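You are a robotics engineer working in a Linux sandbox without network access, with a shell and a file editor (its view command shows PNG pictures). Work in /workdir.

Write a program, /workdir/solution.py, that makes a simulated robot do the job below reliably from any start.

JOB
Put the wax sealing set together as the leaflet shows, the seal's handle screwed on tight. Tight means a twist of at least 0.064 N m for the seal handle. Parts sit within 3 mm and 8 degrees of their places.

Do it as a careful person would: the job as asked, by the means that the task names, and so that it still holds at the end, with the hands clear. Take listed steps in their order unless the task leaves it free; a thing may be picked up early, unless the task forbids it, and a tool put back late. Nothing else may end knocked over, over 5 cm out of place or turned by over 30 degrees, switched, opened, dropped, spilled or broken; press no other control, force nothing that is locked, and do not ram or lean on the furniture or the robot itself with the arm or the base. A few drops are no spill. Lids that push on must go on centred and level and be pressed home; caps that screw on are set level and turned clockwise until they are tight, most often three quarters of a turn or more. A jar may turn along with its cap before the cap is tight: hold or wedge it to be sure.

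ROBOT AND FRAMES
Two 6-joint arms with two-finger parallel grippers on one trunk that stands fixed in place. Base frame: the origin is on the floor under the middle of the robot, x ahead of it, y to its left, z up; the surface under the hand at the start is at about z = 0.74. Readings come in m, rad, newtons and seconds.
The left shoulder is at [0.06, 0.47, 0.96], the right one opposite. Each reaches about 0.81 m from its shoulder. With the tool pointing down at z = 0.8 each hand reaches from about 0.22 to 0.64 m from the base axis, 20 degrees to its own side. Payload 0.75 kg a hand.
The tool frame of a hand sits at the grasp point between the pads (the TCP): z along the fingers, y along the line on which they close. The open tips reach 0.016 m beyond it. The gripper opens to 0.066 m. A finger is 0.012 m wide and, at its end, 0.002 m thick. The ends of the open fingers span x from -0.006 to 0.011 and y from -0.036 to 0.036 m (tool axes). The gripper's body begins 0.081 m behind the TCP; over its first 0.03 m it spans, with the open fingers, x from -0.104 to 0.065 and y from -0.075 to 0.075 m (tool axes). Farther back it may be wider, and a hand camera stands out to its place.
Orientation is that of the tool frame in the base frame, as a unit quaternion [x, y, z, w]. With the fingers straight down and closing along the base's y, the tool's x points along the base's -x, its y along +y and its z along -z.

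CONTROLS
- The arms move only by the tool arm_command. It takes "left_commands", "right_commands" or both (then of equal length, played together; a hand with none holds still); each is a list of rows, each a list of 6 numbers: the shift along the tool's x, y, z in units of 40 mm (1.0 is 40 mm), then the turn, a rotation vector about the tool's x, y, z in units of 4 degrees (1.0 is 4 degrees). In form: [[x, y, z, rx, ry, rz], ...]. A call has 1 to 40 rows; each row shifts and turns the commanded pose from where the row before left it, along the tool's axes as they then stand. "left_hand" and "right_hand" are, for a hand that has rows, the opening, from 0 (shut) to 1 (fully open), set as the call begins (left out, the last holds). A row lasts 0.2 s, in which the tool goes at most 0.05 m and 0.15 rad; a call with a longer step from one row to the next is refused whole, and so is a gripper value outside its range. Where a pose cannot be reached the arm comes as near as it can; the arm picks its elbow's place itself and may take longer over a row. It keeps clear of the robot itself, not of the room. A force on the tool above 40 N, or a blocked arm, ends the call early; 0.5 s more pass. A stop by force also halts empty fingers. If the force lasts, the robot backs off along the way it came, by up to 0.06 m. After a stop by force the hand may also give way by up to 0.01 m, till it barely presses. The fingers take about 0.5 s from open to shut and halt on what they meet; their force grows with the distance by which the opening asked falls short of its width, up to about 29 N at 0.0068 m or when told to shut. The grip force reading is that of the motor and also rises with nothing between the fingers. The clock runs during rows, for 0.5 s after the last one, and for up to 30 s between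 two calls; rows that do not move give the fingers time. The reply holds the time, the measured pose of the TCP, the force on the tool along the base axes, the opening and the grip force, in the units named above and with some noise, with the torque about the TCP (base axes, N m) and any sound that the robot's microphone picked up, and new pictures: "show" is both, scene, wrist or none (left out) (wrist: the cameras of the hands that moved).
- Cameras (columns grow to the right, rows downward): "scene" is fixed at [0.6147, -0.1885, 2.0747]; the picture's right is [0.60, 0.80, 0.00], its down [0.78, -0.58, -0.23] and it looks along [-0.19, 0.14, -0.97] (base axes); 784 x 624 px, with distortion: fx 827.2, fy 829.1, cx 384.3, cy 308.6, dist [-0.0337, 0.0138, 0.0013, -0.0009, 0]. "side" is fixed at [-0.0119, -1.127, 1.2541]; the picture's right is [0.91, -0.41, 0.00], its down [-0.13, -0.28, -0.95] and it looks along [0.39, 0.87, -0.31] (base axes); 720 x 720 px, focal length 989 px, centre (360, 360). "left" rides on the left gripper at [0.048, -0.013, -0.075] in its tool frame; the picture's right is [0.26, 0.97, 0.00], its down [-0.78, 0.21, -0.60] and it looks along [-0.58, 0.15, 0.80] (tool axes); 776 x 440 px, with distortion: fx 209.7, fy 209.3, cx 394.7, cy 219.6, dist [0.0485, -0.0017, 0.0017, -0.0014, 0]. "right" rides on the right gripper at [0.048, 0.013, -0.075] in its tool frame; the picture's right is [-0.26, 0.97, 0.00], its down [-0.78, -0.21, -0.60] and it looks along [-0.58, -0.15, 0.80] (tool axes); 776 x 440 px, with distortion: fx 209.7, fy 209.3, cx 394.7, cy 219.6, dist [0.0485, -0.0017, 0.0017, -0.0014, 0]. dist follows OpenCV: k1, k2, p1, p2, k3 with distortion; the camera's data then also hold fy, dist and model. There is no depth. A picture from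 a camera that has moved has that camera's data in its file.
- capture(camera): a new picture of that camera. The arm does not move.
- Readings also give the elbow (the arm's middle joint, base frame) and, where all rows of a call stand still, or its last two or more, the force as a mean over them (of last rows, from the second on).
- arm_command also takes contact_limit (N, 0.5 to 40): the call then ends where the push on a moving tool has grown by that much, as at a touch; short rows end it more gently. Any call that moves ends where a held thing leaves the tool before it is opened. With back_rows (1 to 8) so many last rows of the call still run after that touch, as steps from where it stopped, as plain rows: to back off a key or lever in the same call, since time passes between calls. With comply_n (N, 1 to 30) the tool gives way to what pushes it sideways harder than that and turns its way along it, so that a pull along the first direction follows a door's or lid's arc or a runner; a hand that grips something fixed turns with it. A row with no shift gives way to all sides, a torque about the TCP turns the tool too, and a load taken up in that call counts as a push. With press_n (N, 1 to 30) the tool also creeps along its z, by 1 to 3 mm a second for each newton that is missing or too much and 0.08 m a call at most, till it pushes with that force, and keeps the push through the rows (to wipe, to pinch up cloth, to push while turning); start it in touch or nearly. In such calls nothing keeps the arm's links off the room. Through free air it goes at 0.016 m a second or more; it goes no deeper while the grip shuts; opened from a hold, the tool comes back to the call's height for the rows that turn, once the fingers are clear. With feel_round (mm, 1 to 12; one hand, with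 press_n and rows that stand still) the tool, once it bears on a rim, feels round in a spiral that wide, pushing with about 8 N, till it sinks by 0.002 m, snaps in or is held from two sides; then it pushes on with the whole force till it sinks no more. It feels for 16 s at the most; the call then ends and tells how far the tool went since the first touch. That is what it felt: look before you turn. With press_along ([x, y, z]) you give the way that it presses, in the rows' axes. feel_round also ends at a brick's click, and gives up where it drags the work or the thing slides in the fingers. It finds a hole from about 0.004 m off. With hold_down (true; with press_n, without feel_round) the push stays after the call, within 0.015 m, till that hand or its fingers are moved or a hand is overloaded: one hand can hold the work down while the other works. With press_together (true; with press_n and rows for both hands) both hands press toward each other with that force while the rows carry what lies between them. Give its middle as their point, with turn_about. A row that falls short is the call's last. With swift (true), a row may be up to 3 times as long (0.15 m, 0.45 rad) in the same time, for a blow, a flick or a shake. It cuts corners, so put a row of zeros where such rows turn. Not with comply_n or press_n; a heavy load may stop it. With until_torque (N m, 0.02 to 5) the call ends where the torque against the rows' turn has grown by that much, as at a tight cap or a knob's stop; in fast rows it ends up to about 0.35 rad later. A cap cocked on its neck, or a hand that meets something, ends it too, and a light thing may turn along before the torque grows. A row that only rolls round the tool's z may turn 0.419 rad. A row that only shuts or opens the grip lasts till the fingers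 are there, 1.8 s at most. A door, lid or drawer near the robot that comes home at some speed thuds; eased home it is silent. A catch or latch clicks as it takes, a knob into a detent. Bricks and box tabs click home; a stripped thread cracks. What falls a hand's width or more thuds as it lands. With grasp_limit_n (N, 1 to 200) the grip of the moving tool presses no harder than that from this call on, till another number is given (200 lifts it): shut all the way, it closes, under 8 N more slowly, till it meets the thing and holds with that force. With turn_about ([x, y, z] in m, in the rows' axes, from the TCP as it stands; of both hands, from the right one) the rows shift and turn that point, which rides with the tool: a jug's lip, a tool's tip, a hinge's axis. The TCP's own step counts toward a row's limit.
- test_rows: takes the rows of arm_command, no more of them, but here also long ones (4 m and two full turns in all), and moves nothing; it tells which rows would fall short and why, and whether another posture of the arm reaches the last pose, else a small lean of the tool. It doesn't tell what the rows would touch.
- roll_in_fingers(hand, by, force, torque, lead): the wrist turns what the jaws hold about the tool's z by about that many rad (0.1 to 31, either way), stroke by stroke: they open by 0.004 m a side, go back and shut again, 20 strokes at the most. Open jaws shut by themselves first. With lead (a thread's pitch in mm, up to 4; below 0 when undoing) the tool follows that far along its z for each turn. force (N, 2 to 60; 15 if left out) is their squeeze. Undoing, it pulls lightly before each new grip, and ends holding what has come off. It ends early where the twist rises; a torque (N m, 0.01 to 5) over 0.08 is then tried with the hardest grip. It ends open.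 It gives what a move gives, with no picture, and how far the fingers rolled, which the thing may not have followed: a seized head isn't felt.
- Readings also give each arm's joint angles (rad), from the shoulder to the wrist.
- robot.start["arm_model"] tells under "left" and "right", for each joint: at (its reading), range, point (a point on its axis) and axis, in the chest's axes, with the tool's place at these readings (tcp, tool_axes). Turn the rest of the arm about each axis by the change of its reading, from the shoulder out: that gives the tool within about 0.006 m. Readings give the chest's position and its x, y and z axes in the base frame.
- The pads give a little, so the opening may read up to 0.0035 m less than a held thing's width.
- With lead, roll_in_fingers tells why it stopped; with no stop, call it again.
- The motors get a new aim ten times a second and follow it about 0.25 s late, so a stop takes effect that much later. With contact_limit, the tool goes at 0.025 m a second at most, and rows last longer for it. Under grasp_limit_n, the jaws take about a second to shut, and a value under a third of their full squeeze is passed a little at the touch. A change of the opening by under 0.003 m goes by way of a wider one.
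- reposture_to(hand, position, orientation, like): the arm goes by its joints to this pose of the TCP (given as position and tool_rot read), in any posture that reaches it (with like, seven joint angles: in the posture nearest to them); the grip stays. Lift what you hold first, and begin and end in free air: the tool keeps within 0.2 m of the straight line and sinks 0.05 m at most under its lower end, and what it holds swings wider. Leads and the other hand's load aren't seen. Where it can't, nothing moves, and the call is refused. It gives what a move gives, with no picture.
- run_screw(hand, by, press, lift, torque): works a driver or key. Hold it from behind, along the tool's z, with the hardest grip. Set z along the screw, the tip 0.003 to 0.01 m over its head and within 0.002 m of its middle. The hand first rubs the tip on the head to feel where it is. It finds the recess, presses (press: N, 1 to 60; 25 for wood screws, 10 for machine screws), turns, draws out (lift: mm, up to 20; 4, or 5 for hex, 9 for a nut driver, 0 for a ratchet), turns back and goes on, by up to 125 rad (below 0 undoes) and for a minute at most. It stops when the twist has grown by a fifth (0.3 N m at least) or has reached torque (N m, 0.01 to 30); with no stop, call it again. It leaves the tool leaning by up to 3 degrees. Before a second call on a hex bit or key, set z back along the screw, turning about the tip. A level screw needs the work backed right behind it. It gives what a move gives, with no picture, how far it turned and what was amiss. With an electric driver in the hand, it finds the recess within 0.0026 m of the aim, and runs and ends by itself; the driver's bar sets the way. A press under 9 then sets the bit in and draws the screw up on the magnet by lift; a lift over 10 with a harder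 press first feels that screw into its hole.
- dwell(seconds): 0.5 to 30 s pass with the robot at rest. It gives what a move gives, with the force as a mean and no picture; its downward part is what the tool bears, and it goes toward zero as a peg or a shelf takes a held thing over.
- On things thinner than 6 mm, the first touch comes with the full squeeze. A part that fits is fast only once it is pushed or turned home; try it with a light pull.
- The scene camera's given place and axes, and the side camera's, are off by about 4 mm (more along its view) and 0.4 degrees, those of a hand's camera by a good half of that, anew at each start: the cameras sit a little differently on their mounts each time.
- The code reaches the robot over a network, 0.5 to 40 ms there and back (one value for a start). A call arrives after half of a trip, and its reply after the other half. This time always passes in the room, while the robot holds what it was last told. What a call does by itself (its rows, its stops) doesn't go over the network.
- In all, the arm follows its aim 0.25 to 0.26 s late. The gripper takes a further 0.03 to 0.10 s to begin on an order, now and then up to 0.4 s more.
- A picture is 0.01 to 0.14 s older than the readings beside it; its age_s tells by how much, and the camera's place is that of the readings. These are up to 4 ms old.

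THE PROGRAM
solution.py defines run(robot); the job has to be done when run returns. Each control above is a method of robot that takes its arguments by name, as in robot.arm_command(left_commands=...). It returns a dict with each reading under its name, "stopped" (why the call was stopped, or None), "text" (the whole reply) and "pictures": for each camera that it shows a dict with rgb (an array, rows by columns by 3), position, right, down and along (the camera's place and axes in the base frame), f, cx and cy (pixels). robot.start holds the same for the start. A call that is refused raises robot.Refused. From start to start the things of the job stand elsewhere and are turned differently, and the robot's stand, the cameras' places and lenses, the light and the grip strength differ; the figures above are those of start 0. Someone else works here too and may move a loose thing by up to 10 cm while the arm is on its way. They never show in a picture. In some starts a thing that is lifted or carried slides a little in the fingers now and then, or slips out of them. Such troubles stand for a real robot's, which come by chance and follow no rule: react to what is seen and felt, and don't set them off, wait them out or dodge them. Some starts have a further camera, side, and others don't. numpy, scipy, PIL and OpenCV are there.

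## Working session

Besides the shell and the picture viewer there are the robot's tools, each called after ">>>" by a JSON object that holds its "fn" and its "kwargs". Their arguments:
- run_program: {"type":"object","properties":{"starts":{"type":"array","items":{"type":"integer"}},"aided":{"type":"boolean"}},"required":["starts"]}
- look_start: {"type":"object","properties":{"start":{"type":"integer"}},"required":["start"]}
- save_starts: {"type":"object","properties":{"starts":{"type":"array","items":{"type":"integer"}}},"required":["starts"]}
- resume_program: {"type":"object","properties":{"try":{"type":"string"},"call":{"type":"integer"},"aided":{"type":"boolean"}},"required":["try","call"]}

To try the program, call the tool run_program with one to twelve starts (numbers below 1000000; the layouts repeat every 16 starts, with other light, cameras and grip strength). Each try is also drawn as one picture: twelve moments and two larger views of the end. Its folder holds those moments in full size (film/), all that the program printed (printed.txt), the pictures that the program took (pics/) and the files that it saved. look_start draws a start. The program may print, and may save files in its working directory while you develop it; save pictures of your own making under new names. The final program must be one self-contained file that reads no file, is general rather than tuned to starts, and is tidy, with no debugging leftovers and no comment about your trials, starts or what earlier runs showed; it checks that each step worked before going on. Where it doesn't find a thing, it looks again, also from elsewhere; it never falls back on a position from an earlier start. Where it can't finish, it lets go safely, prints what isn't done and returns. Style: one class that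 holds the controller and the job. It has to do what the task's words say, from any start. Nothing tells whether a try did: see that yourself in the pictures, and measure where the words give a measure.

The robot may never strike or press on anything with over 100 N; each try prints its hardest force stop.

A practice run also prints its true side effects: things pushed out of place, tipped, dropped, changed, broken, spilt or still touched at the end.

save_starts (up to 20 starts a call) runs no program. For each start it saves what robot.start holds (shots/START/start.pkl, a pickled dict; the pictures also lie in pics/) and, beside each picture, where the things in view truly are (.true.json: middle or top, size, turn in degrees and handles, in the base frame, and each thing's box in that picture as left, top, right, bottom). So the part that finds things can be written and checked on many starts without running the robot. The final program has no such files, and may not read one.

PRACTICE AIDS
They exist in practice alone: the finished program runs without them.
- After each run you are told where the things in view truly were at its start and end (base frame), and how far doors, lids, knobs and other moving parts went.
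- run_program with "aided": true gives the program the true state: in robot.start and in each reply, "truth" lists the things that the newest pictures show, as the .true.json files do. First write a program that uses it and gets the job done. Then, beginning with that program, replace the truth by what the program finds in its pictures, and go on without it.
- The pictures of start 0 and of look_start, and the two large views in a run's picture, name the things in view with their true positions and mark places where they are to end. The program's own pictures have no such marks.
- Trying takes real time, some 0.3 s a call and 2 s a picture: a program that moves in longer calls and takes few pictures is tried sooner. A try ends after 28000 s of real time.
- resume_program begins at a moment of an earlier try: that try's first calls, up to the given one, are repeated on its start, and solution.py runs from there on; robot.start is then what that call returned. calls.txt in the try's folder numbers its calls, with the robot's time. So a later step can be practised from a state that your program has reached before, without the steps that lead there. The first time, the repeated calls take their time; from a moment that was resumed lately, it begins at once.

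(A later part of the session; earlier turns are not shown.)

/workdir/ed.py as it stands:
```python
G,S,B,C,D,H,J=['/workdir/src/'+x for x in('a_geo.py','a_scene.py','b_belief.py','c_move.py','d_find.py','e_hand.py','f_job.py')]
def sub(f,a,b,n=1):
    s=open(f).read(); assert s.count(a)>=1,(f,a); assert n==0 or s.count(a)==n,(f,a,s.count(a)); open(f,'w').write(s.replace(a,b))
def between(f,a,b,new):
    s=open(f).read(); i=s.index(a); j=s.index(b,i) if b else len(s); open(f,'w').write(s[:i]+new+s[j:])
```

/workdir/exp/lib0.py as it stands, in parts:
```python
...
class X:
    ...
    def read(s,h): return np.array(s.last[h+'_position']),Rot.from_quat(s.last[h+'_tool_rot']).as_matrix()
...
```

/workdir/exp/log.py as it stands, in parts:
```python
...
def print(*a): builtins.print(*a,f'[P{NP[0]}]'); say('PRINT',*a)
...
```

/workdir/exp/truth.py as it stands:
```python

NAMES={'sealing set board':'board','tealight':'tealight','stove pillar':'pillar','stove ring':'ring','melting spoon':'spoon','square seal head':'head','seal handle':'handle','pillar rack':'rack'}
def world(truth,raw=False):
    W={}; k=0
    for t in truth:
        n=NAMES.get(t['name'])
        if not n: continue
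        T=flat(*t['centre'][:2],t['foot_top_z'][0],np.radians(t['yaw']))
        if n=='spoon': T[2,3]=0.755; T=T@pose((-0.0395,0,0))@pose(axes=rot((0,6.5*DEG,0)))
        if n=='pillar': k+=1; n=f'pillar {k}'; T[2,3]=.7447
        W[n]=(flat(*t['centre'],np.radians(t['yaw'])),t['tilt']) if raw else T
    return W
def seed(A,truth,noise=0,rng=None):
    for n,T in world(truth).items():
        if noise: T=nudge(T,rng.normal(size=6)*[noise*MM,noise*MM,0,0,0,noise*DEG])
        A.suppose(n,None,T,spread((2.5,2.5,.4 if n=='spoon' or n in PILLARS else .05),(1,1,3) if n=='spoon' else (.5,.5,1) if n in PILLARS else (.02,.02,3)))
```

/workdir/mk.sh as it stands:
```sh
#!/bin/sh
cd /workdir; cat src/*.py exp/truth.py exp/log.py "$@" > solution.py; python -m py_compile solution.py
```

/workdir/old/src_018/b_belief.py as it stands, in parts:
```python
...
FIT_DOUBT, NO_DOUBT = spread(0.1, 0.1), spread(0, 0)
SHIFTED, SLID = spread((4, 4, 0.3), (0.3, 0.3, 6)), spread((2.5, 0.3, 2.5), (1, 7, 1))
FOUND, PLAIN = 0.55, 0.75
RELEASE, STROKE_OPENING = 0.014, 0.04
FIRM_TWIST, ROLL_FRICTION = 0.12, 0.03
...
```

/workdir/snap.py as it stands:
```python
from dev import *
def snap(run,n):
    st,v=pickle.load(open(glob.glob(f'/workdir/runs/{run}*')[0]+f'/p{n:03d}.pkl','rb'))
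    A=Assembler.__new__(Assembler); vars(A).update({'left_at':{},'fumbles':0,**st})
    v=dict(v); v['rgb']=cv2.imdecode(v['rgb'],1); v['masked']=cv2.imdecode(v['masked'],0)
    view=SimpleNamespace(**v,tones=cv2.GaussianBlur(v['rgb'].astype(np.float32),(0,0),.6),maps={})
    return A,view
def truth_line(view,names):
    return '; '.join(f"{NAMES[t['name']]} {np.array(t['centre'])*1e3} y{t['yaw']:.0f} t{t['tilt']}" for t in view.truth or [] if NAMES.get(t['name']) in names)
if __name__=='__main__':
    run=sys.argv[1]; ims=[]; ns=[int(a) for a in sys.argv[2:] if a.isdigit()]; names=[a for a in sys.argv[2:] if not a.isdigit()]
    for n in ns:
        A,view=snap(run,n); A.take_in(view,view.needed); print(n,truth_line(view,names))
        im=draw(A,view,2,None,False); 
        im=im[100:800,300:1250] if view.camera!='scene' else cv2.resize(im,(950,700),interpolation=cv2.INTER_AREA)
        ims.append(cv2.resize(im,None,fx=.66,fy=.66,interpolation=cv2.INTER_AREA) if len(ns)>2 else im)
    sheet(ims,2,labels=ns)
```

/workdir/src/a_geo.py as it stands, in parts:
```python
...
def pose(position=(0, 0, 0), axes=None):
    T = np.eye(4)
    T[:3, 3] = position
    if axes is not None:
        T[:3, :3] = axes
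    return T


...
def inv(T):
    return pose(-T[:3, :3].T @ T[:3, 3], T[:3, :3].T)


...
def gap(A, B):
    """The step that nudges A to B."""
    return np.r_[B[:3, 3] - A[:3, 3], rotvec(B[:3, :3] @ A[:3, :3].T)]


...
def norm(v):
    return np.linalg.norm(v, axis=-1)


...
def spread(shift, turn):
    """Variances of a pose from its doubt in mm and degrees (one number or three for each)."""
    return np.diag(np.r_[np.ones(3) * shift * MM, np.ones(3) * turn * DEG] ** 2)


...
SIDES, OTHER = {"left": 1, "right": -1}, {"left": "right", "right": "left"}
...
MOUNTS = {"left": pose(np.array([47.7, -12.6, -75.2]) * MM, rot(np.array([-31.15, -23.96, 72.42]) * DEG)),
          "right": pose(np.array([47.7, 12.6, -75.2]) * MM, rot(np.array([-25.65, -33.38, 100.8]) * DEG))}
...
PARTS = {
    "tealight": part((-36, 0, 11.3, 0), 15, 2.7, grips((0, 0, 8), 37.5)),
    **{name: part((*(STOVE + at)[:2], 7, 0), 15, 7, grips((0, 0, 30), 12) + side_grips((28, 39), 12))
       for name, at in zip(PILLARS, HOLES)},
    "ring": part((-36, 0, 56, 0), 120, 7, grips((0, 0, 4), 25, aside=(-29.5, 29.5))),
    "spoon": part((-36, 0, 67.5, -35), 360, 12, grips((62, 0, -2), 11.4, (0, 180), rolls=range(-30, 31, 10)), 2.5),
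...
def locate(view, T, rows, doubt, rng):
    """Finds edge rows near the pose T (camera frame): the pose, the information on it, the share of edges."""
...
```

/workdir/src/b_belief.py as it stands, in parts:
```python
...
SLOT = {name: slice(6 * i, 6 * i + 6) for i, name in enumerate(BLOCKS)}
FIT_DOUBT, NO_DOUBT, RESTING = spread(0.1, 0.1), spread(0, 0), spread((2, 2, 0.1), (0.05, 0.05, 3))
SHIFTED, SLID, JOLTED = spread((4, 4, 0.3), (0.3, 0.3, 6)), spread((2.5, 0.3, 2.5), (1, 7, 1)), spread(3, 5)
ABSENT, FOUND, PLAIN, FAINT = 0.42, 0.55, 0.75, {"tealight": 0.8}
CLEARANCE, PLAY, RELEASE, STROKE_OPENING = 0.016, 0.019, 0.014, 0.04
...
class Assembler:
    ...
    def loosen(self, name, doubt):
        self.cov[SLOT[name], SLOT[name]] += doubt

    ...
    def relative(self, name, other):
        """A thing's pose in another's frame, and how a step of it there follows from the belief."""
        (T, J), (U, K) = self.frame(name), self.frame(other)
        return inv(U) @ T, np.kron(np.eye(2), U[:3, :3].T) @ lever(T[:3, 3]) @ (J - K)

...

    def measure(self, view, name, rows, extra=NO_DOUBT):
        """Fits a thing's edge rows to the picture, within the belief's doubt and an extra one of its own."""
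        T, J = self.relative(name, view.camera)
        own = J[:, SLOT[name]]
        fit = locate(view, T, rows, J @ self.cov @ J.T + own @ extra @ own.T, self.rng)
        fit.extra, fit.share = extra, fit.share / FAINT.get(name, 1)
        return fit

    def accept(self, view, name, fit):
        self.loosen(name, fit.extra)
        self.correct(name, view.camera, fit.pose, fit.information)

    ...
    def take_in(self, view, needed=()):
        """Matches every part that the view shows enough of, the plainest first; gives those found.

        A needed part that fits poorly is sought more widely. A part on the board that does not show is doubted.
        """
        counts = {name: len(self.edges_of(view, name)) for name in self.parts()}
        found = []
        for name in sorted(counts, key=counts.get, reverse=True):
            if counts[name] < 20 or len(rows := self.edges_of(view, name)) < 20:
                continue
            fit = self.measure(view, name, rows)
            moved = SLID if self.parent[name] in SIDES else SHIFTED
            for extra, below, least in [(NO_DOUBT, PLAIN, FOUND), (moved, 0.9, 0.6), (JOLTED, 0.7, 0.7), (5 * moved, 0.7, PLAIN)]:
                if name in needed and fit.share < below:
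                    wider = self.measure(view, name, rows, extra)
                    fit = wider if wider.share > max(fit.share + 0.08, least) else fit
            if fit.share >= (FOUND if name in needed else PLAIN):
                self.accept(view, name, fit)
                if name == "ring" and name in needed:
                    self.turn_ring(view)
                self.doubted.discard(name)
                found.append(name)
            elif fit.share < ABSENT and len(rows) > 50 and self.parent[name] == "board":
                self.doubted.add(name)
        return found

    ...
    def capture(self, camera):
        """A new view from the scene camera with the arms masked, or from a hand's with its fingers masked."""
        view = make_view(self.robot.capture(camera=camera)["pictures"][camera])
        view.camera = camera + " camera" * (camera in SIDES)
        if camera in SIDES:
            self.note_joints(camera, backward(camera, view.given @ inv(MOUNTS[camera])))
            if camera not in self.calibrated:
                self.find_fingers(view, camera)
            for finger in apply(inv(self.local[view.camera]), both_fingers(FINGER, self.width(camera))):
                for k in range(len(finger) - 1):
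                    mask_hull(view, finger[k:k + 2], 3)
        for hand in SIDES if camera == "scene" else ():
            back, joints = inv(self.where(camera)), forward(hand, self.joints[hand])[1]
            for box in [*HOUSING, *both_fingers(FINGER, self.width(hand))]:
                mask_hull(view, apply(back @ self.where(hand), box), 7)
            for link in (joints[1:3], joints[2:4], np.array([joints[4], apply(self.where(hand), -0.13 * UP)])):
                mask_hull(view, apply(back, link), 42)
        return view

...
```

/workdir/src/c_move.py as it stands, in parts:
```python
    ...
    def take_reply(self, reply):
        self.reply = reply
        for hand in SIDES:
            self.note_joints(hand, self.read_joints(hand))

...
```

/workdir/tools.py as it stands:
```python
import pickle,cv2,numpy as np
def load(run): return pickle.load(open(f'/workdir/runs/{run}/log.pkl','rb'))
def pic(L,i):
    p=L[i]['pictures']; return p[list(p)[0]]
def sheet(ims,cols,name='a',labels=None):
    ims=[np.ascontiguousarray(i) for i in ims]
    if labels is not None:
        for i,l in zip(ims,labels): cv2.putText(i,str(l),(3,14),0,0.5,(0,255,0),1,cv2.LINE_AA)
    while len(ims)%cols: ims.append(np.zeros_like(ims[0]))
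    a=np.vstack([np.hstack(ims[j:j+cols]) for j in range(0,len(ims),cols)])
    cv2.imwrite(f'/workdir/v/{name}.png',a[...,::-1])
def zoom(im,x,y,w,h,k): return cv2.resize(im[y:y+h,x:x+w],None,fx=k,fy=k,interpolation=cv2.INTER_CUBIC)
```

```bash
cd /workdir; export OMP_NUM_THREADS=1 OPENBLAS_NUM_THREADS=1; cat t32.py; cat dev.py | head -60; grep -n "P7[3-9] \|P8[0-3] " runs/026_start46/log.txt | head -20; awk '/^ *P73 /,/^ *P81 /' runs/026_start46/log.txt | cut -c1-220 | head -120
```

```text
from snap import *
run=sys.argv[1]
for n in map(int,sys.argv[2:]):
    A,view=snap(run,n); T,J=A.relative('board',view.camera); C=J@A.cov@J.T; B=A.where('board')
    print(n,view.camera,'board',B[:3,3]*1e3,'ax',np.degrees(B[:2,2]),'sd',np.sqrt(np.diag(C))*([1e3]*3+[57.3]*3))
    if view.camera=='scene': continue
    h=view.camera.split()[0]; print('    q',A.joints[h],'off',np.degrees(A.offset[h]))
    rows=A.edges_of(view,'board')
    for d in (C,C+spread(2,1),C+spread(5,3)):
        f=locate(view,T,rows,d,A.rng); g=gap(T,f.pose); print('    share %.2f'%f.share,g*([1e3]*3+[57.3]*3),'cam on board',inv(f.pose)[:3,3]*1e3)
    print('    pred cam on board',inv(T)[:3,3]*1e3)
import glob,pickle,json,time,sys
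exec(''.join(open(f).read() for f in sorted(glob.glob('/workdir/src/*.py'))))
from tools import *
np.set_printoptions(precision=2,suppress=True,linewidth=170)
exec(open('/workdir/exp/truth.py').read())
def draw(A,view,k=2,box=None,mask=True):
    im=cv2.resize(view.rgb,None,fx=k,fy=k,interpolation=cv2.INTER_CUBIC); back=inv(A.where(view.camera))
    if mask:
        m=cv2.resize(view.masked,None,fx=k,fy=k,interpolation=cv2.INTER_NEAREST); im[(cv2.dilate(m,np.ones((3,3)))-m)>0]=(80,80,255)
    for n in A.parts():
        rows=A.edges_of(view,n)
        for p in project(view,apply(back@A.where(n),rows[:,0])): cv2.circle(im,tuple(np.int32(((p+.5)*k-.5)*16)),10,(0,255,255),-1,cv2.LINE_AA,4)
    if box is not None: im=im[int(box[1]*k):int((box[1]+box[3])*k),int(box[0]*k):int((box[0]+box[2])*k)]
    return im if view.camera=='scene' else im[::-1,::-1]
385:  P73 #293 boa/326:91 spo/188:88+89 rin/118:96 rac/109:93 hea/93:91 pil3/49:100 han/50:92 tea/40:106 pil1/27:85
386:  P74 #295 spo/418:89 boa/309:71 hea/133:72 rac/101:94 han/51:96 pil3/29:90 tea/27:116 pil1/25:100 rin/21:100
394:  P75 #301 boa/362:77 spo/259:88+88(3mm) hea/179:74 rin/60:95 pil3/47:100 tea/45:119 pil1/29:97
400:  P76 #304 boa/272:94 spo/257:83+85 rac/137:55 han/60:97
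402:  P77 #306 boa/264:64 boa/264:65+64+94(7mmW) spo/258:79+84 rac/137:64 han/60:78(5mm)
409:  P78 #310 boa/272:59 boa/272:59+66+80(2mmW) spo/258:79+85 rac/204:46 han/60:55
418:  P79 #317 spo/255:57 spo/255:57+67+76(9mmW) boa/233:74 boa/233:64+73(5mm) rac/198:55 han/60:92(6mm)
420:  P80 #319 spo/266:85+85 boa/220:71 boa/220:70+70 rac/209:61 han/54:96 rin/31:39
432:  P81 #328 spo/270:54 spo/270:54+74(4mmW) rac/193:98 boa/178:76+76 han/46:93 rin/23:48
444:  P82 #338 spo/273:60 spo/273:60+93(3mmW) boa/210:74 boa/210:74+73 rac/209:99 rin/55:38 han/56:98
446:  P83 #340 spo/265:40 spo/265:46+64+60+68(9mmW) rac/181:100 boa/139:65 boa/139:65+62+99(5mmW) rin/68:50 han/25:100
  P73 #293 boa/326:91 spo/188:88+89 rin/118:96 rac/109:93 hea/93:91 pil3/49:100 han/50:92 tea/40:106 pil1/27:85
  P74 #295 spo/418:89 boa/309:71 hea/133:72 rac/101:94 han/51:96 pil3/29:90 tea/27:116 pil1/25:100 rin/21:100
  >settle right [455.8 -56.7 767.1]/-70/144 across=0.8 height=1.3 #295 t488/566
   c [-0.2  0.5 -3.7] went [ 0.5  0.7 -2.3] F [2.6 1.1 2.5]
   c [-0.6 -0.  -2.1] went [-0.2  0.3 -1.5] F [3.1 1.4 3.1]
   c [-0.4 -0.3 -1.1] went [-0.9 -0.6 -1.8] F [2.6 0.1 3.3]
  <settle True
  >grip right 0  #298 t490/568
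  <grip 0.0108
  P75 #301 boa/362:77 spo/259:88+88(3mm) hea/179:74 rin/60:95 pil3/47:100 tea/45:119 pil1/29:97
    held spoon [-57.7  -1.4  34.6] ax[-17.8  10.2] yaw1.0 on board [  -7.9 -119.8   42.7] ax[ 17.4 -24.1] yaw15.4 w 0.0108
 <take True
 plan spoon cost=0.696 hand=right grasp=[65.7  2.4 14.6]/-2/159 width=0.0108 end=0 turn=[0. 0. 0.]/0/0
 >put spoon board [-36.    0.   67.5]/-35/0  #301 t493/573
  >travel right [528.8 -23.6 852.3]/-131/159 None  #301 t493/573
  P76 #304 boa/272:94 spo/257:83+85 rac/137:55 han/60:97
    held spoon [-58.1  -1.2  35.1] ax[-17.1  10.2] yaw0.8 on board [-34.2  -0.9  89.8] ax[0.2 0.4] yaw-35.3 w 0.0108
  P77 #306 boa/264:64 boa/264:65+64+94(7mmW) spo/258:79+84 rac/137:64 han/60:78(5mm)
    held spoon [-58.1  -1.2  35.1] ax[-17.3  10.2] yaw0.8 on board [-35.5   0.9  85.5] ax[-0.3  0.8] yaw-34.9 w 0.0108
  >settle right [527.9 -23.4 834.6]/-131/159 [-58.1  -1.2  35.1] 0.6  #306 t501/585
   c [-0.6  0.4 -2.1] went [-0.5  0.7  2. ] F [-16.1 -13.6   0.1]
   c [-0.3 -0.1 -3.5] went [ 0.5 -0.1 -0.6] F [-7.1 -7.1  2. ]
   c [-0.6 -0.1 -3. ] went [-0.6  0.  -6.1] F [-11.3  -8.8  -0.5]
  <settle True
  P78 #310 boa/272:59 boa/272:59+66+80(2mmW) spo/258:79+85 rac/204:46 han/60:55
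    held spoon [-58.2  -1.2  35.2] ax[-17.2  10.3] yaw0.8 on board [-35.9  12.   79.9] ax[-0.7 10.2] yaw-34.4 w 0.0108
  >sink right [516.5 -22.8 815.1]/-128/156 [-58.2  -1.2  35.2] 0.012 0.6  #310 t504/590
   c [-6.8  0.5  0. ] went [-8.3 -1.  -7.5] F [-3.3 -3.  -4. ]
   c [-1.   1.2 -2.2] went [-1.4  1.3 -1.9] F [19.3 15.4 -1.6]
   c [-0.   0.3 -2.2] went [0.6 0.6 0.3] F [19.  15.2 -2.2]
   c [-0.4 -0.1 -2.2] went [ 0.5 -0.7  0.3] F [17.4 14.7 -1.4]
   c [-0.8  0.3 -2.2] went [-0.2  0.6  0. ] F [16.4 13.  -0.5]
   c [-0.6 -0.1 -2.2] went [-0.7 -0.  -0.1] F [15.4 13.7 -0.1]
  P79 #317 spo/255:57 spo/255:57+67+76(9mmW) boa/233:74 boa/233:64+73(5mm) rac/198:55 han/60:92(6mm)
    held spoon [-60.4  -0.6  26.3] ax[-9.5  9.4] yaw-0.1 on board [-36.8  -0.   84.1] ax[ 4.1 -1.1] yaw-34.5 w 0.0108
  P80 #319 spo/266:85+85 boa/220:71 boa/220:70+70 rac/209:61 han/54:96 rin/31:39
    held spoon [-60.7  -0.6  24.9] ax[-8.2 10.2] yaw-0.1 on board [-35.5   5.6  96.3] ax[ 1.2 -1.9] yaw-35.1 w 0.0108
  >settle right [518.5 -21.8 824.7]/-128/165 [-60.7  -0.6  24.9] 0.6  #319 t512/605
   c [ -0.2   0.4 -10. ] went [-1.2  0.9 -8.8] F [-15.6 -13.5   0.7]
   c [ 0.7 -0.2 -3.8] went [ 1.2  0.5 -0.5] F [-14.1 -13.3   1.5]
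   c [-0.2 -0.5 -3.5] went [ 0.2  0.  -2.5] F [-15.  -13.2   1.2]
   c [-0.3 -0.6 -1.8] went [ 0.6  0.3 -1.1] F [-16.4 -13.4   1.4]
   c [-0.7 -0.7 -1. ] went [ 0.8 -0.7 -1.1] F [4.7 4.6 3. ]
   c [-1.2 -0.2 -0.2] went [-2.  -1.  -3.2] F [-4.5 -4.6  1.5]
   c [0.1 0.4 2. ] went [-0.3  0.3 -0.1] F [-2.5 -3.1  0.1]
   c [0.4 0.2 2.1] went [-0.6 -0.2 -0.5] F [-9.2 -8.7  1.4]
  <settle False
  P81 #328 spo/270:54 spo/270:54+74(4mmW) rac/193:98 boa/178:76+76 han/46:93 rin/23:48
```

```bash
cd /workdir; export OMP_NUM_THREADS=1 OPENBLAS_NUM_THREADS=1; python t32.py 026_start46 75 76 77 78; cat snap.py; python - <<'E'
import pickle,numpy as np
np.set_printoptions(precision=3,suppress=True,linewidth=200)
R=pickle.load(open('runs/026_start46/log.pkl','rb'))
for c,h,aim,q,rep in R:
    if 300<=c<=318: print(c,h,aim,q,aim-q,rep[h+'_position'],rep[h+'_contact_force'])
for n in (75,76,77,78,79):
    s,v=pickle.load(open(f'runs/026_start46/p{n:03d}.pkl','rb'))
    print(n,[(t['name'][:9],t['centre'],t['yaw'],t['tilt']) for t in v['truth'] if 'spoon' in t['name'] or 'board' in t['name']])
E
```

```text
75 right camera board [565.75  -6.7  740.17] ax [-0.08  0.02] sd [0.79 0.87 0.76 0.15 0.16 0.17]
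    q [ 0.69  0.72  1.57  0.87  0.39 -1.75] off [ 0.65  0.19  0.14 -3.    0.9  -2.64]
    share 0.77 [-0.69  0.03  0.09 -0.02 -0.09  0.03] cam on board [ 140.56 -113.99   79.28]
    share 0.78 [-0.99 -0.13  0.28  0.01 -0.19 -0.02] cam on board [ 140.88 -114.01   79.56]
    share 0.79 [-1.22 -0.18  0.6  -0.11 -0.16 -0.11] cam on board [ 140.84 -114.37   80.07]
    pred cam on board [ 140.35 -113.53   79.31]
76 right camera board [565.76  -6.72 740.17] ax [-0.08  0.02] sd [1.72 2.21 1.4  0.32 0.29 0.28]
    q [ 0.67  1.08  0.54  0.3   1.24 -0.19] off [ 0.65  0.2   0.15 -3.    0.89 -2.65]
    share 0.94 [-1.37  0.1   0.67 -0.05 -0.04 -0.11] cam on board [ 76.31 -75.27 165.85]
    share 0.94 [-1.43  0.04  0.77 -0.12 -0.02 -0.14] cam on board [ 76.18 -75.14 166.11]
    share 0.94 [-1.46  0.    0.83 -0.16 -0.02 -0.17] cam on board [ 76.13 -75.05 166.26]
    pred cam on board [ 76.77 -74.32 165.08]
77 right camera board [565.75  -6.69 740.17] ax [-0.08  0.02] sd [0.62 0.76 0.62 0.17 0.13 0.12]
    q [ 0.67  1.12  0.49  0.3   1.27 -0.19] off [ 0.69  0.16  0.17 -2.95  0.9  -2.59]
    share 0.64 [ 0.35 -2.04 -0.6   0.08 -0.07  0.04] cam on board [ 74.64 -71.74 156.97]
    share 0.94 [-1.75 -5.4   2.8   0.25 -0.19  0.04] cam on board [ 74.86 -72.85 161.75]
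    share 0.94 [-1.92 -5.59  3.08  0.12 -0.23 -0.08] cam on board [ 74.86 -72.47 162.33]
    pred cam on board [ 75.04 -73.39 156.09]
78 right camera board [564.96  -6.07 736.62] ax [-0.01 -0.15] sd [0.55 0.62 0.62 0.35 0.2  0.24]
    q [ 0.68  1.13  0.49  0.29  1.26 -0.19] off [ 0.69  0.02  0.15 -2.87  0.87 -2.58]
    share 0.59 [-0.46  1.64  0.44 -0.24  0.11 -0.17] cam on board [ 74.2  -74.02 157.83]
    share 0.88 [ 1.49  4.77 -2.69 -0.36 -0.02 -0.41] cam on board [ 74.84 -72.54 153.25]
    share 0.87 [ 1.84  5.18 -3.2  -0.31  0.22 -0.14] cam on board [ 74.22 -73.05 152.53]
    pred cam on board [ 74.35 -73.07 158.16]
from dev import *
def snap(run,n):
    st,v=pickle.load(open(glob.glob(f'/workdir/runs/{run}*')[0]+f'/p{n:03d}.pkl','rb'))
    A=Assembler.__new__(Assembler); vars(A).update({'left_at':{},'fumbles':0,**st})
    v=dict(v); v['rgb']=cv2.imdecode(v['rgb'],1); v['masked']=cv2.imdecode(v['masked'],0)
    view=SimpleNamespace(**v,tones=cv2.GaussianBlur(v['rgb'].astype(np.float32),(0,0),.6),maps={})
    return A,view
def truth_line(view,names):
    return '; '.join(f"{NAMES[t['name']]} {np.array(t['centre'])*1e3} y{t['yaw']:.0f} t{t['tilt']}" for t in view.truth or [] if NAMES.get(t['name']) in names)
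if __name__=='__main__':
    run=sys.argv[1]; ims=[]; ns=[int(a) for a in sys.argv[2:] if a.isdigit()]; names=[a for a in sys.argv[2:] if not a.isdigit()]
    for n in ns:
        A,view=snap(run,n); A.take_in(view,view.needed); print(n,truth_line(view,names))
        im=draw(A,view,2,None,False); 
        im=im[100:800,300:1250] if view.camera!='scene' else cv2.resize(im,(950,700),interpolation=cv2.INTER_AREA)
        ims.append(cv2.resize(im,None,fx=.66,fy=.66,interpolation=cv2.INTER_AREA) if len(ns)>2 else im)
    sheet(ims,2,labels=ns)
300 right [ 0.691  0.689  1.579  0.858  0.388 -1.746] [ 0.694  0.723  1.571  0.872  0.392 -1.755] [-0.004 -0.034  0.008 -0.014 -0.004  0.009] [0.4638, -0.0578, 0.7883] [6.1, 5.2, -6.6]
302 right [ 0.689  0.614  1.571  0.74   0.446 -1.619] [ 0.694  0.645  1.572  0.745  0.447 -1.62 ] [-0.005 -0.031 -0.001 -0.005 -0.001  0.001] [0.4628, -0.0584, 0.8241] [1.6, 1.7, -5.3]
303 right [ 0.67   1.077  0.549  0.294  1.23  -0.194] [ 0.675  1.075  0.546  0.303  1.239 -0.192] [-0.005  0.002  0.003 -0.009 -0.009 -0.002] [0.5305, -0.0214, 0.852] [-18.4, -15.0, -0.9]
305 right [ 0.674  1.102  0.511  0.289  1.246 -0.198] [ 0.675  1.116  0.497  0.298  1.258 -0.193] [-0.001 -0.014  0.014 -0.01  -0.012 -0.006] [0.5321, -0.0208, 0.842] [8.9, 6.4, 0.6]
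307 right [ 0.674  1.111  0.509  0.287  1.245 -0.198] [ 0.675  1.118  0.486  0.298  1.266 -0.195] [-0.001 -0.007  0.023 -0.012 -0.021 -0.004] [0.532, -0.0204, 0.8435] [-16.1, -13.6, 0.1]
308 right [ 0.675  1.112  0.514  0.284  1.24  -0.195] [ 0.676  1.122  0.48   0.295  1.268 -0.19 ] [-0.    -0.01   0.035 -0.011 -0.029 -0.005] [0.5323, -0.0203, 0.843] [-7.1, -7.1, 2.0]
309 right [ 0.676  1.113  0.519  0.283  1.236 -0.198] [ 0.677  1.123  0.497  0.293  1.252 -0.195] [-0.001 -0.01   0.022 -0.01  -0.016 -0.003] [0.5318, -0.0203, 0.837] [-11.3, -8.8, -0.5]
311 right [ 0.701  1.053  0.58   0.219  1.212 -0.207] [ 0.703  1.085  0.581  0.228  1.214 -0.198] [-0.002 -0.032 -0.    -0.009 -0.003 -0.009] [0.5239, -0.0214, 0.8312] [-3.3, -3.0, -4.0]
312 right [ 0.712  1.025  0.646  0.192  1.155 -0.207] [ 0.714  1.064  0.629  0.204  1.172 -0.202] [-0.001 -0.039  0.017 -0.012 -0.017 -0.005] [0.5225, -0.0203, 0.8287] [19.3, 15.4, -1.6]
313 right [ 0.718  1.002  0.702  0.18   1.103 -0.2  ] [ 0.72   1.034  0.695  0.19   1.109 -0.198] [-0.002 -0.032  0.007 -0.009 -0.006 -0.002] [0.5225, -0.0197, 0.8276] [19.0, 15.2, -2.2]
314 right [ 0.721  0.979  0.757  0.176  1.053 -0.197] [ 0.723  1.015  0.736  0.18   1.073 -0.194] [-0.002 -0.036  0.021 -0.004 -0.02  -0.003] [0.5225, -0.0203, 0.8271] [17.4, 14.7, -1.4]
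315 right [ 0.723  0.962  0.801  0.178  1.01  -0.194] [ 0.724  0.995  0.785  0.186  1.024 -0.194] [-0.    -0.033  0.017 -0.008 -0.014 -0.   ] [0.522, -0.0198, 0.8259] [16.4, 13.0, -0.5]
316 right [ 0.725  0.947  0.84   0.176  0.971 -0.194] [ 0.726  0.976  0.827  0.183  0.985 -0.195] [-0.001 -0.029  0.014 -0.007 -0.013  0.001] [0.5212, -0.02, 0.8249] [15.4, 13.7, -0.1]
318 right [ 0.735  1.036  0.655  0.116  1.144 -0.135] [ 0.736  1.02   0.679  0.127  1.136 -0.137] [-0.     0.017 -0.024 -0.011  0.008  0.002] [0.5228, -0.0203, 0.8392] [-16.5, -15.5, -1.0]
75 [('sealing s', [0.569, -0.004, 0.747], -94.0, 0), ('melting s', [0.459, -0.024, 0.771], -78.0, 32)]
76 [('sealing s', [0.569, -0.004, 0.747], -94.0, 0), ('melting s', [0.544, 0.0, 0.827], -129.0, 0)]
77 [('sealing s', [0.569, -0.004, 0.747], -94.0, 0), ('melting s', [0.546, 0.0, 0.816], -128.0, 1)]
78 [('sealing s', [0.569, -0.004, 0.747], -94.0, 0), ('melting s', [0.545, 0.0, 0.812], -128.0, 1)]
79 [('sealing s', [0.569, -0.004, 0.747], -94.0, 0), ('melting s', [0.537, 0.001, 0.805], -127.0, 13)]
```

```bash
cd /workdir; export OMP_NUM_THREADS=1 OPENBLAS_NUM_THREADS=1; cat > t33.py <<'E'
from dev import *
out=[]
for d in sorted(glob.glob('runs/02[56]_*')):
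    for f in sorted(glob.glob(d+'/p[0-9]*.pkl')):
        st,v=pickle.load(open(f,'rb'))
        if v['camera']=='scene': continue
        h=v['camera'].split()[0]; R=st['reply']
        T=pose(R[h+'_position'],Rotation.from_quat(R[h+'_tool_rot']).as_matrix())
        U=v['given']@inv(MOUNTS[h])
        out.append((norm(gap(T@MOUNTS[h],v['given'])[:3])*1e3,f[5:],st['joints'][h][2],gap(T@MOUNTS[h],v['given'])[:3]*1e3))
a=np.array([o[0] for o in out]); print(len(a),np.percentile(a,[50,90,99,99.9]))
for o in sorted(out,key=lambda o:-o[0])[:25]: print('%.2f %s q3 %.2f'%o[:3],o[3])
print([o for o in out if '026_start46/p077' in o[1]])
E
python t33.py; python - <<'E'
import json,glob
fs=sorted(glob.glob('/workdir/runs/026_start46/pics/*right*.json'))
print(len(fs)); print(open(fs[5]).read()[:600])
E
sed -n 300,312p runs/026_start46/calls.txt | cut -c1-200
```

```text
2034 [0.55 0.87 1.09 1.19]
1.20 025_start47/p106.pkl q3 0.79 [-0.68  0.96  0.26]
1.20 025_start36/p056.pkl q3 0.73 [-0.32  1.05  0.49]
1.19 026_start45/p077.pkl q3 0.65 [0.74 0.28 0.89]
1.19 025_start37/p091.pkl q3 0.90 [-0.73 -0.74  0.58]
1.19 026_start44/p056.pkl q3 1.08 [ 0.78 -0.82  0.37]
1.16 025_start37/p084.pkl q3 0.84 [-0.24 -0.96  0.61]
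1.16 026_start48/p055.pkl q3 1.83 [0.73 0.78 0.46]
1.15 026_start48/p049.pkl q3 1.84 [0.71 0.62 0.66]
1.14 025_start41/p093.pkl q3 0.91 [ 0.15 -0.91  0.68]
1.13 026_start48/p051.pkl q3 1.83 [0.65 0.76 0.54]
1.13 025_start40/p053.pkl q3 1.96 [-1.08  0.04  0.34]
1.13 025_start44/p118.pkl q3 0.79 [ 0.78 -0.65  0.5 ]
1.13 025_start40/p038.pkl q3 0.96 [-0.99  0.08  0.53]
1.12 026_start45/p060.pkl q3 0.65 [0.94 0.42 0.45]
1.12 026_start48/p112.pkl q3 0.78 [0.38 1.04 0.13]
1.11 025_start39/p089.pkl q3 0.79 [ 0.   -0.71  0.85]
1.10 025_start40/p019.pkl q3 1.33 [-1.08  0.06  0.23]
1.10 026_start49/p098.pkl q3 1.45 [ 0.04 -1.08  0.18]
1.10 025_start40/p026.pkl q3 1.41 [-1.01 -0.22  0.38]
1.10 025_start37/p081.pkl q3 0.82 [-0.46 -0.92  0.38]
1.10 026_start48/p096.pkl q3 1.40 [0.6  0.58 0.71]
1.09 025_start40/p024.pkl q3 0.94 [-1.08  0.17  0.01]
1.08 026_start48/p092.pkl q3 0.69 [0.55 0.84 0.4 ]
1.08 026_start48/p108.pkl q3 0.74 [0.64 0.82 0.31]
1.08 025_start47/p034.pkl q3 0.94 [-0.48  0.93  0.27]
[(np.float64(0.49133483342560397), '026_start46/p077.pkl', np.float64(0.48634566222480646), array([ 0.4 , -0.2 , -0.21]))]
73
{"position": [0.3818, 0.0073, 0.8418], "right": [-0.4876, 0.8476, 0.209], "down": [0.4526, 0.0407, 0.8908], "along": [0.7466, 0.529, -0.4035], "f": 209.7, "cx": 394.7, "cy": 219.6, "fy": 209.3, "dist": [0.0485, -0.0017, 0.0017, -0.0014, 0], "model": "radial", "age_s": 0.102}
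300 493.4 s arm_command
301 493.4 s capture
302 495.5 s arm_command
303 500.1 s arm_command
304 500.1 s capture
305 501.4 s arm_command
306 501.4 s capture
307 502.8 s arm_command
308 503.6 s arm_command
309 504.4 s arm_command
310 504.4 s capture
311 506.0 s arm_command
312 506.8 s arm_command
```

```bash
cd /workdir; cp -r src old/src_026; python - <<'E'
from ed import *
sub(B,'''    def measure(self, view, name, rows, extra=NO_DOUBT):
        """Fits a thing's edge rows to the picture, within the belief's doubt and an extra one of its own."""
        T, J = self.relative(name, view.camera)
        own = J[:, SLOT[name]]
        fit = locate(view, T, rows, J @ self.cov @ J.T + own @ extra @ own.T, self.rng)
        fit.extra, fit.share = extra, fit.share / FAINT.get(name, 1)
        return fit

    def accept(self, view, name, fit):
        self.loosen(name, fit.extra)
''','''    def measure(self, view, name, rows, extra=NO_DOUBT):
        """Fits a thing's edge rows to the picture, within the belief's doubt and an extra one of its own or the hand's."""
        T, J = self.relative(name, view.camera)
        loose = self.parent[view.camera] if extra is SWAYED else name
        fit = locate(view, T, rows, J @ self.cov @ J.T + J[:, SLOT[loose]] @ extra @ J[:, SLOT[loose]].T, self.rng)
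        fit.loose, fit.extra, fit.share = loose, extra, fit.share / FAINT.get(name, 1)
        return fit

    def accept(self, view, name, fit):
        self.loosen(fit.loose, fit.extra)
''')
sub(B,'''            moved = SLID if self.parent[name] in SIDES else SHIFTED
            for extra, below, least in [(NO_DOUBT, PLAIN, FOUND), (moved, 0.9, 0.6), (JOLTED, 0.7, 0.7), (5 * moved, 0.7, PLAIN)]:
''','''            moved, upset = SLID if self.parent[name] in SIDES else SHIFTED, JOLTED if name in PARTS else SWAYED
            for extra, below, least in [(NO_DOUBT, PLAIN, FOUND), (moved, 0.9, 0.6), (upset, 0.7, 0.7), (5 * moved, 0.7, PLAIN)]:
''')
sub(B,'''SHIFTED, SLID, JOLTED = spread((4, 4, 0.3), (0.3, 0.3, 6)), spread((2.5, 0.3, 2.5), (1, 7, 1)), spread(3, 5)
''','''SHIFTED, SLID = spread((4, 4, 0.3), (0.3, 0.3, 6)), spread((2.5, 0.3, 2.5), (1, 7, 1))
JOLTED, SWAYED = spread(3, 5), spread(3, 0.5)
''')
sub(B,'''        """A new view from the scene camera with the arms masked, or from a hand's with its fingers masked."""
''','''        """A new view, taken at rest: the scene camera's with the arms masked, or a hand's with its fingers masked."""
        self.take_reply(self.robot.dwell(seconds=0.5))
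''')
E
grep -n "def look" -A14 src/b_belief.py; ./mk.sh
```

```text
202:    def look(self, hand, *needed, wanted=()):
203-        """Takes a picture with a hand's camera into the belief; it has to show the needed parts."""
204-        if name := self.held(hand):
205-            if not self.holds(hand, name):
206-                raise RuntimeError(f"the {name} has slipped from the fingers")
207-            self.loosen(name, spread(0.15, 0.3))
208-        found = self.take_in(self.capture(hand), {*needed, *wanted})
209-        if missing := set(needed) - set(found):
210-            raise self.loss("not where it should be", *missing)
211-        return found
212-
213-    def loss(self, trouble, *names):
214-        """Counts these things as lost, notes where they were missed, and gives the error to raise."""
215-        self.lost.update(names)
216-        self.missed += [(name, apply(self.where(name), LOOKS[name].patches.mean(0))[:2]) for name in names]
```

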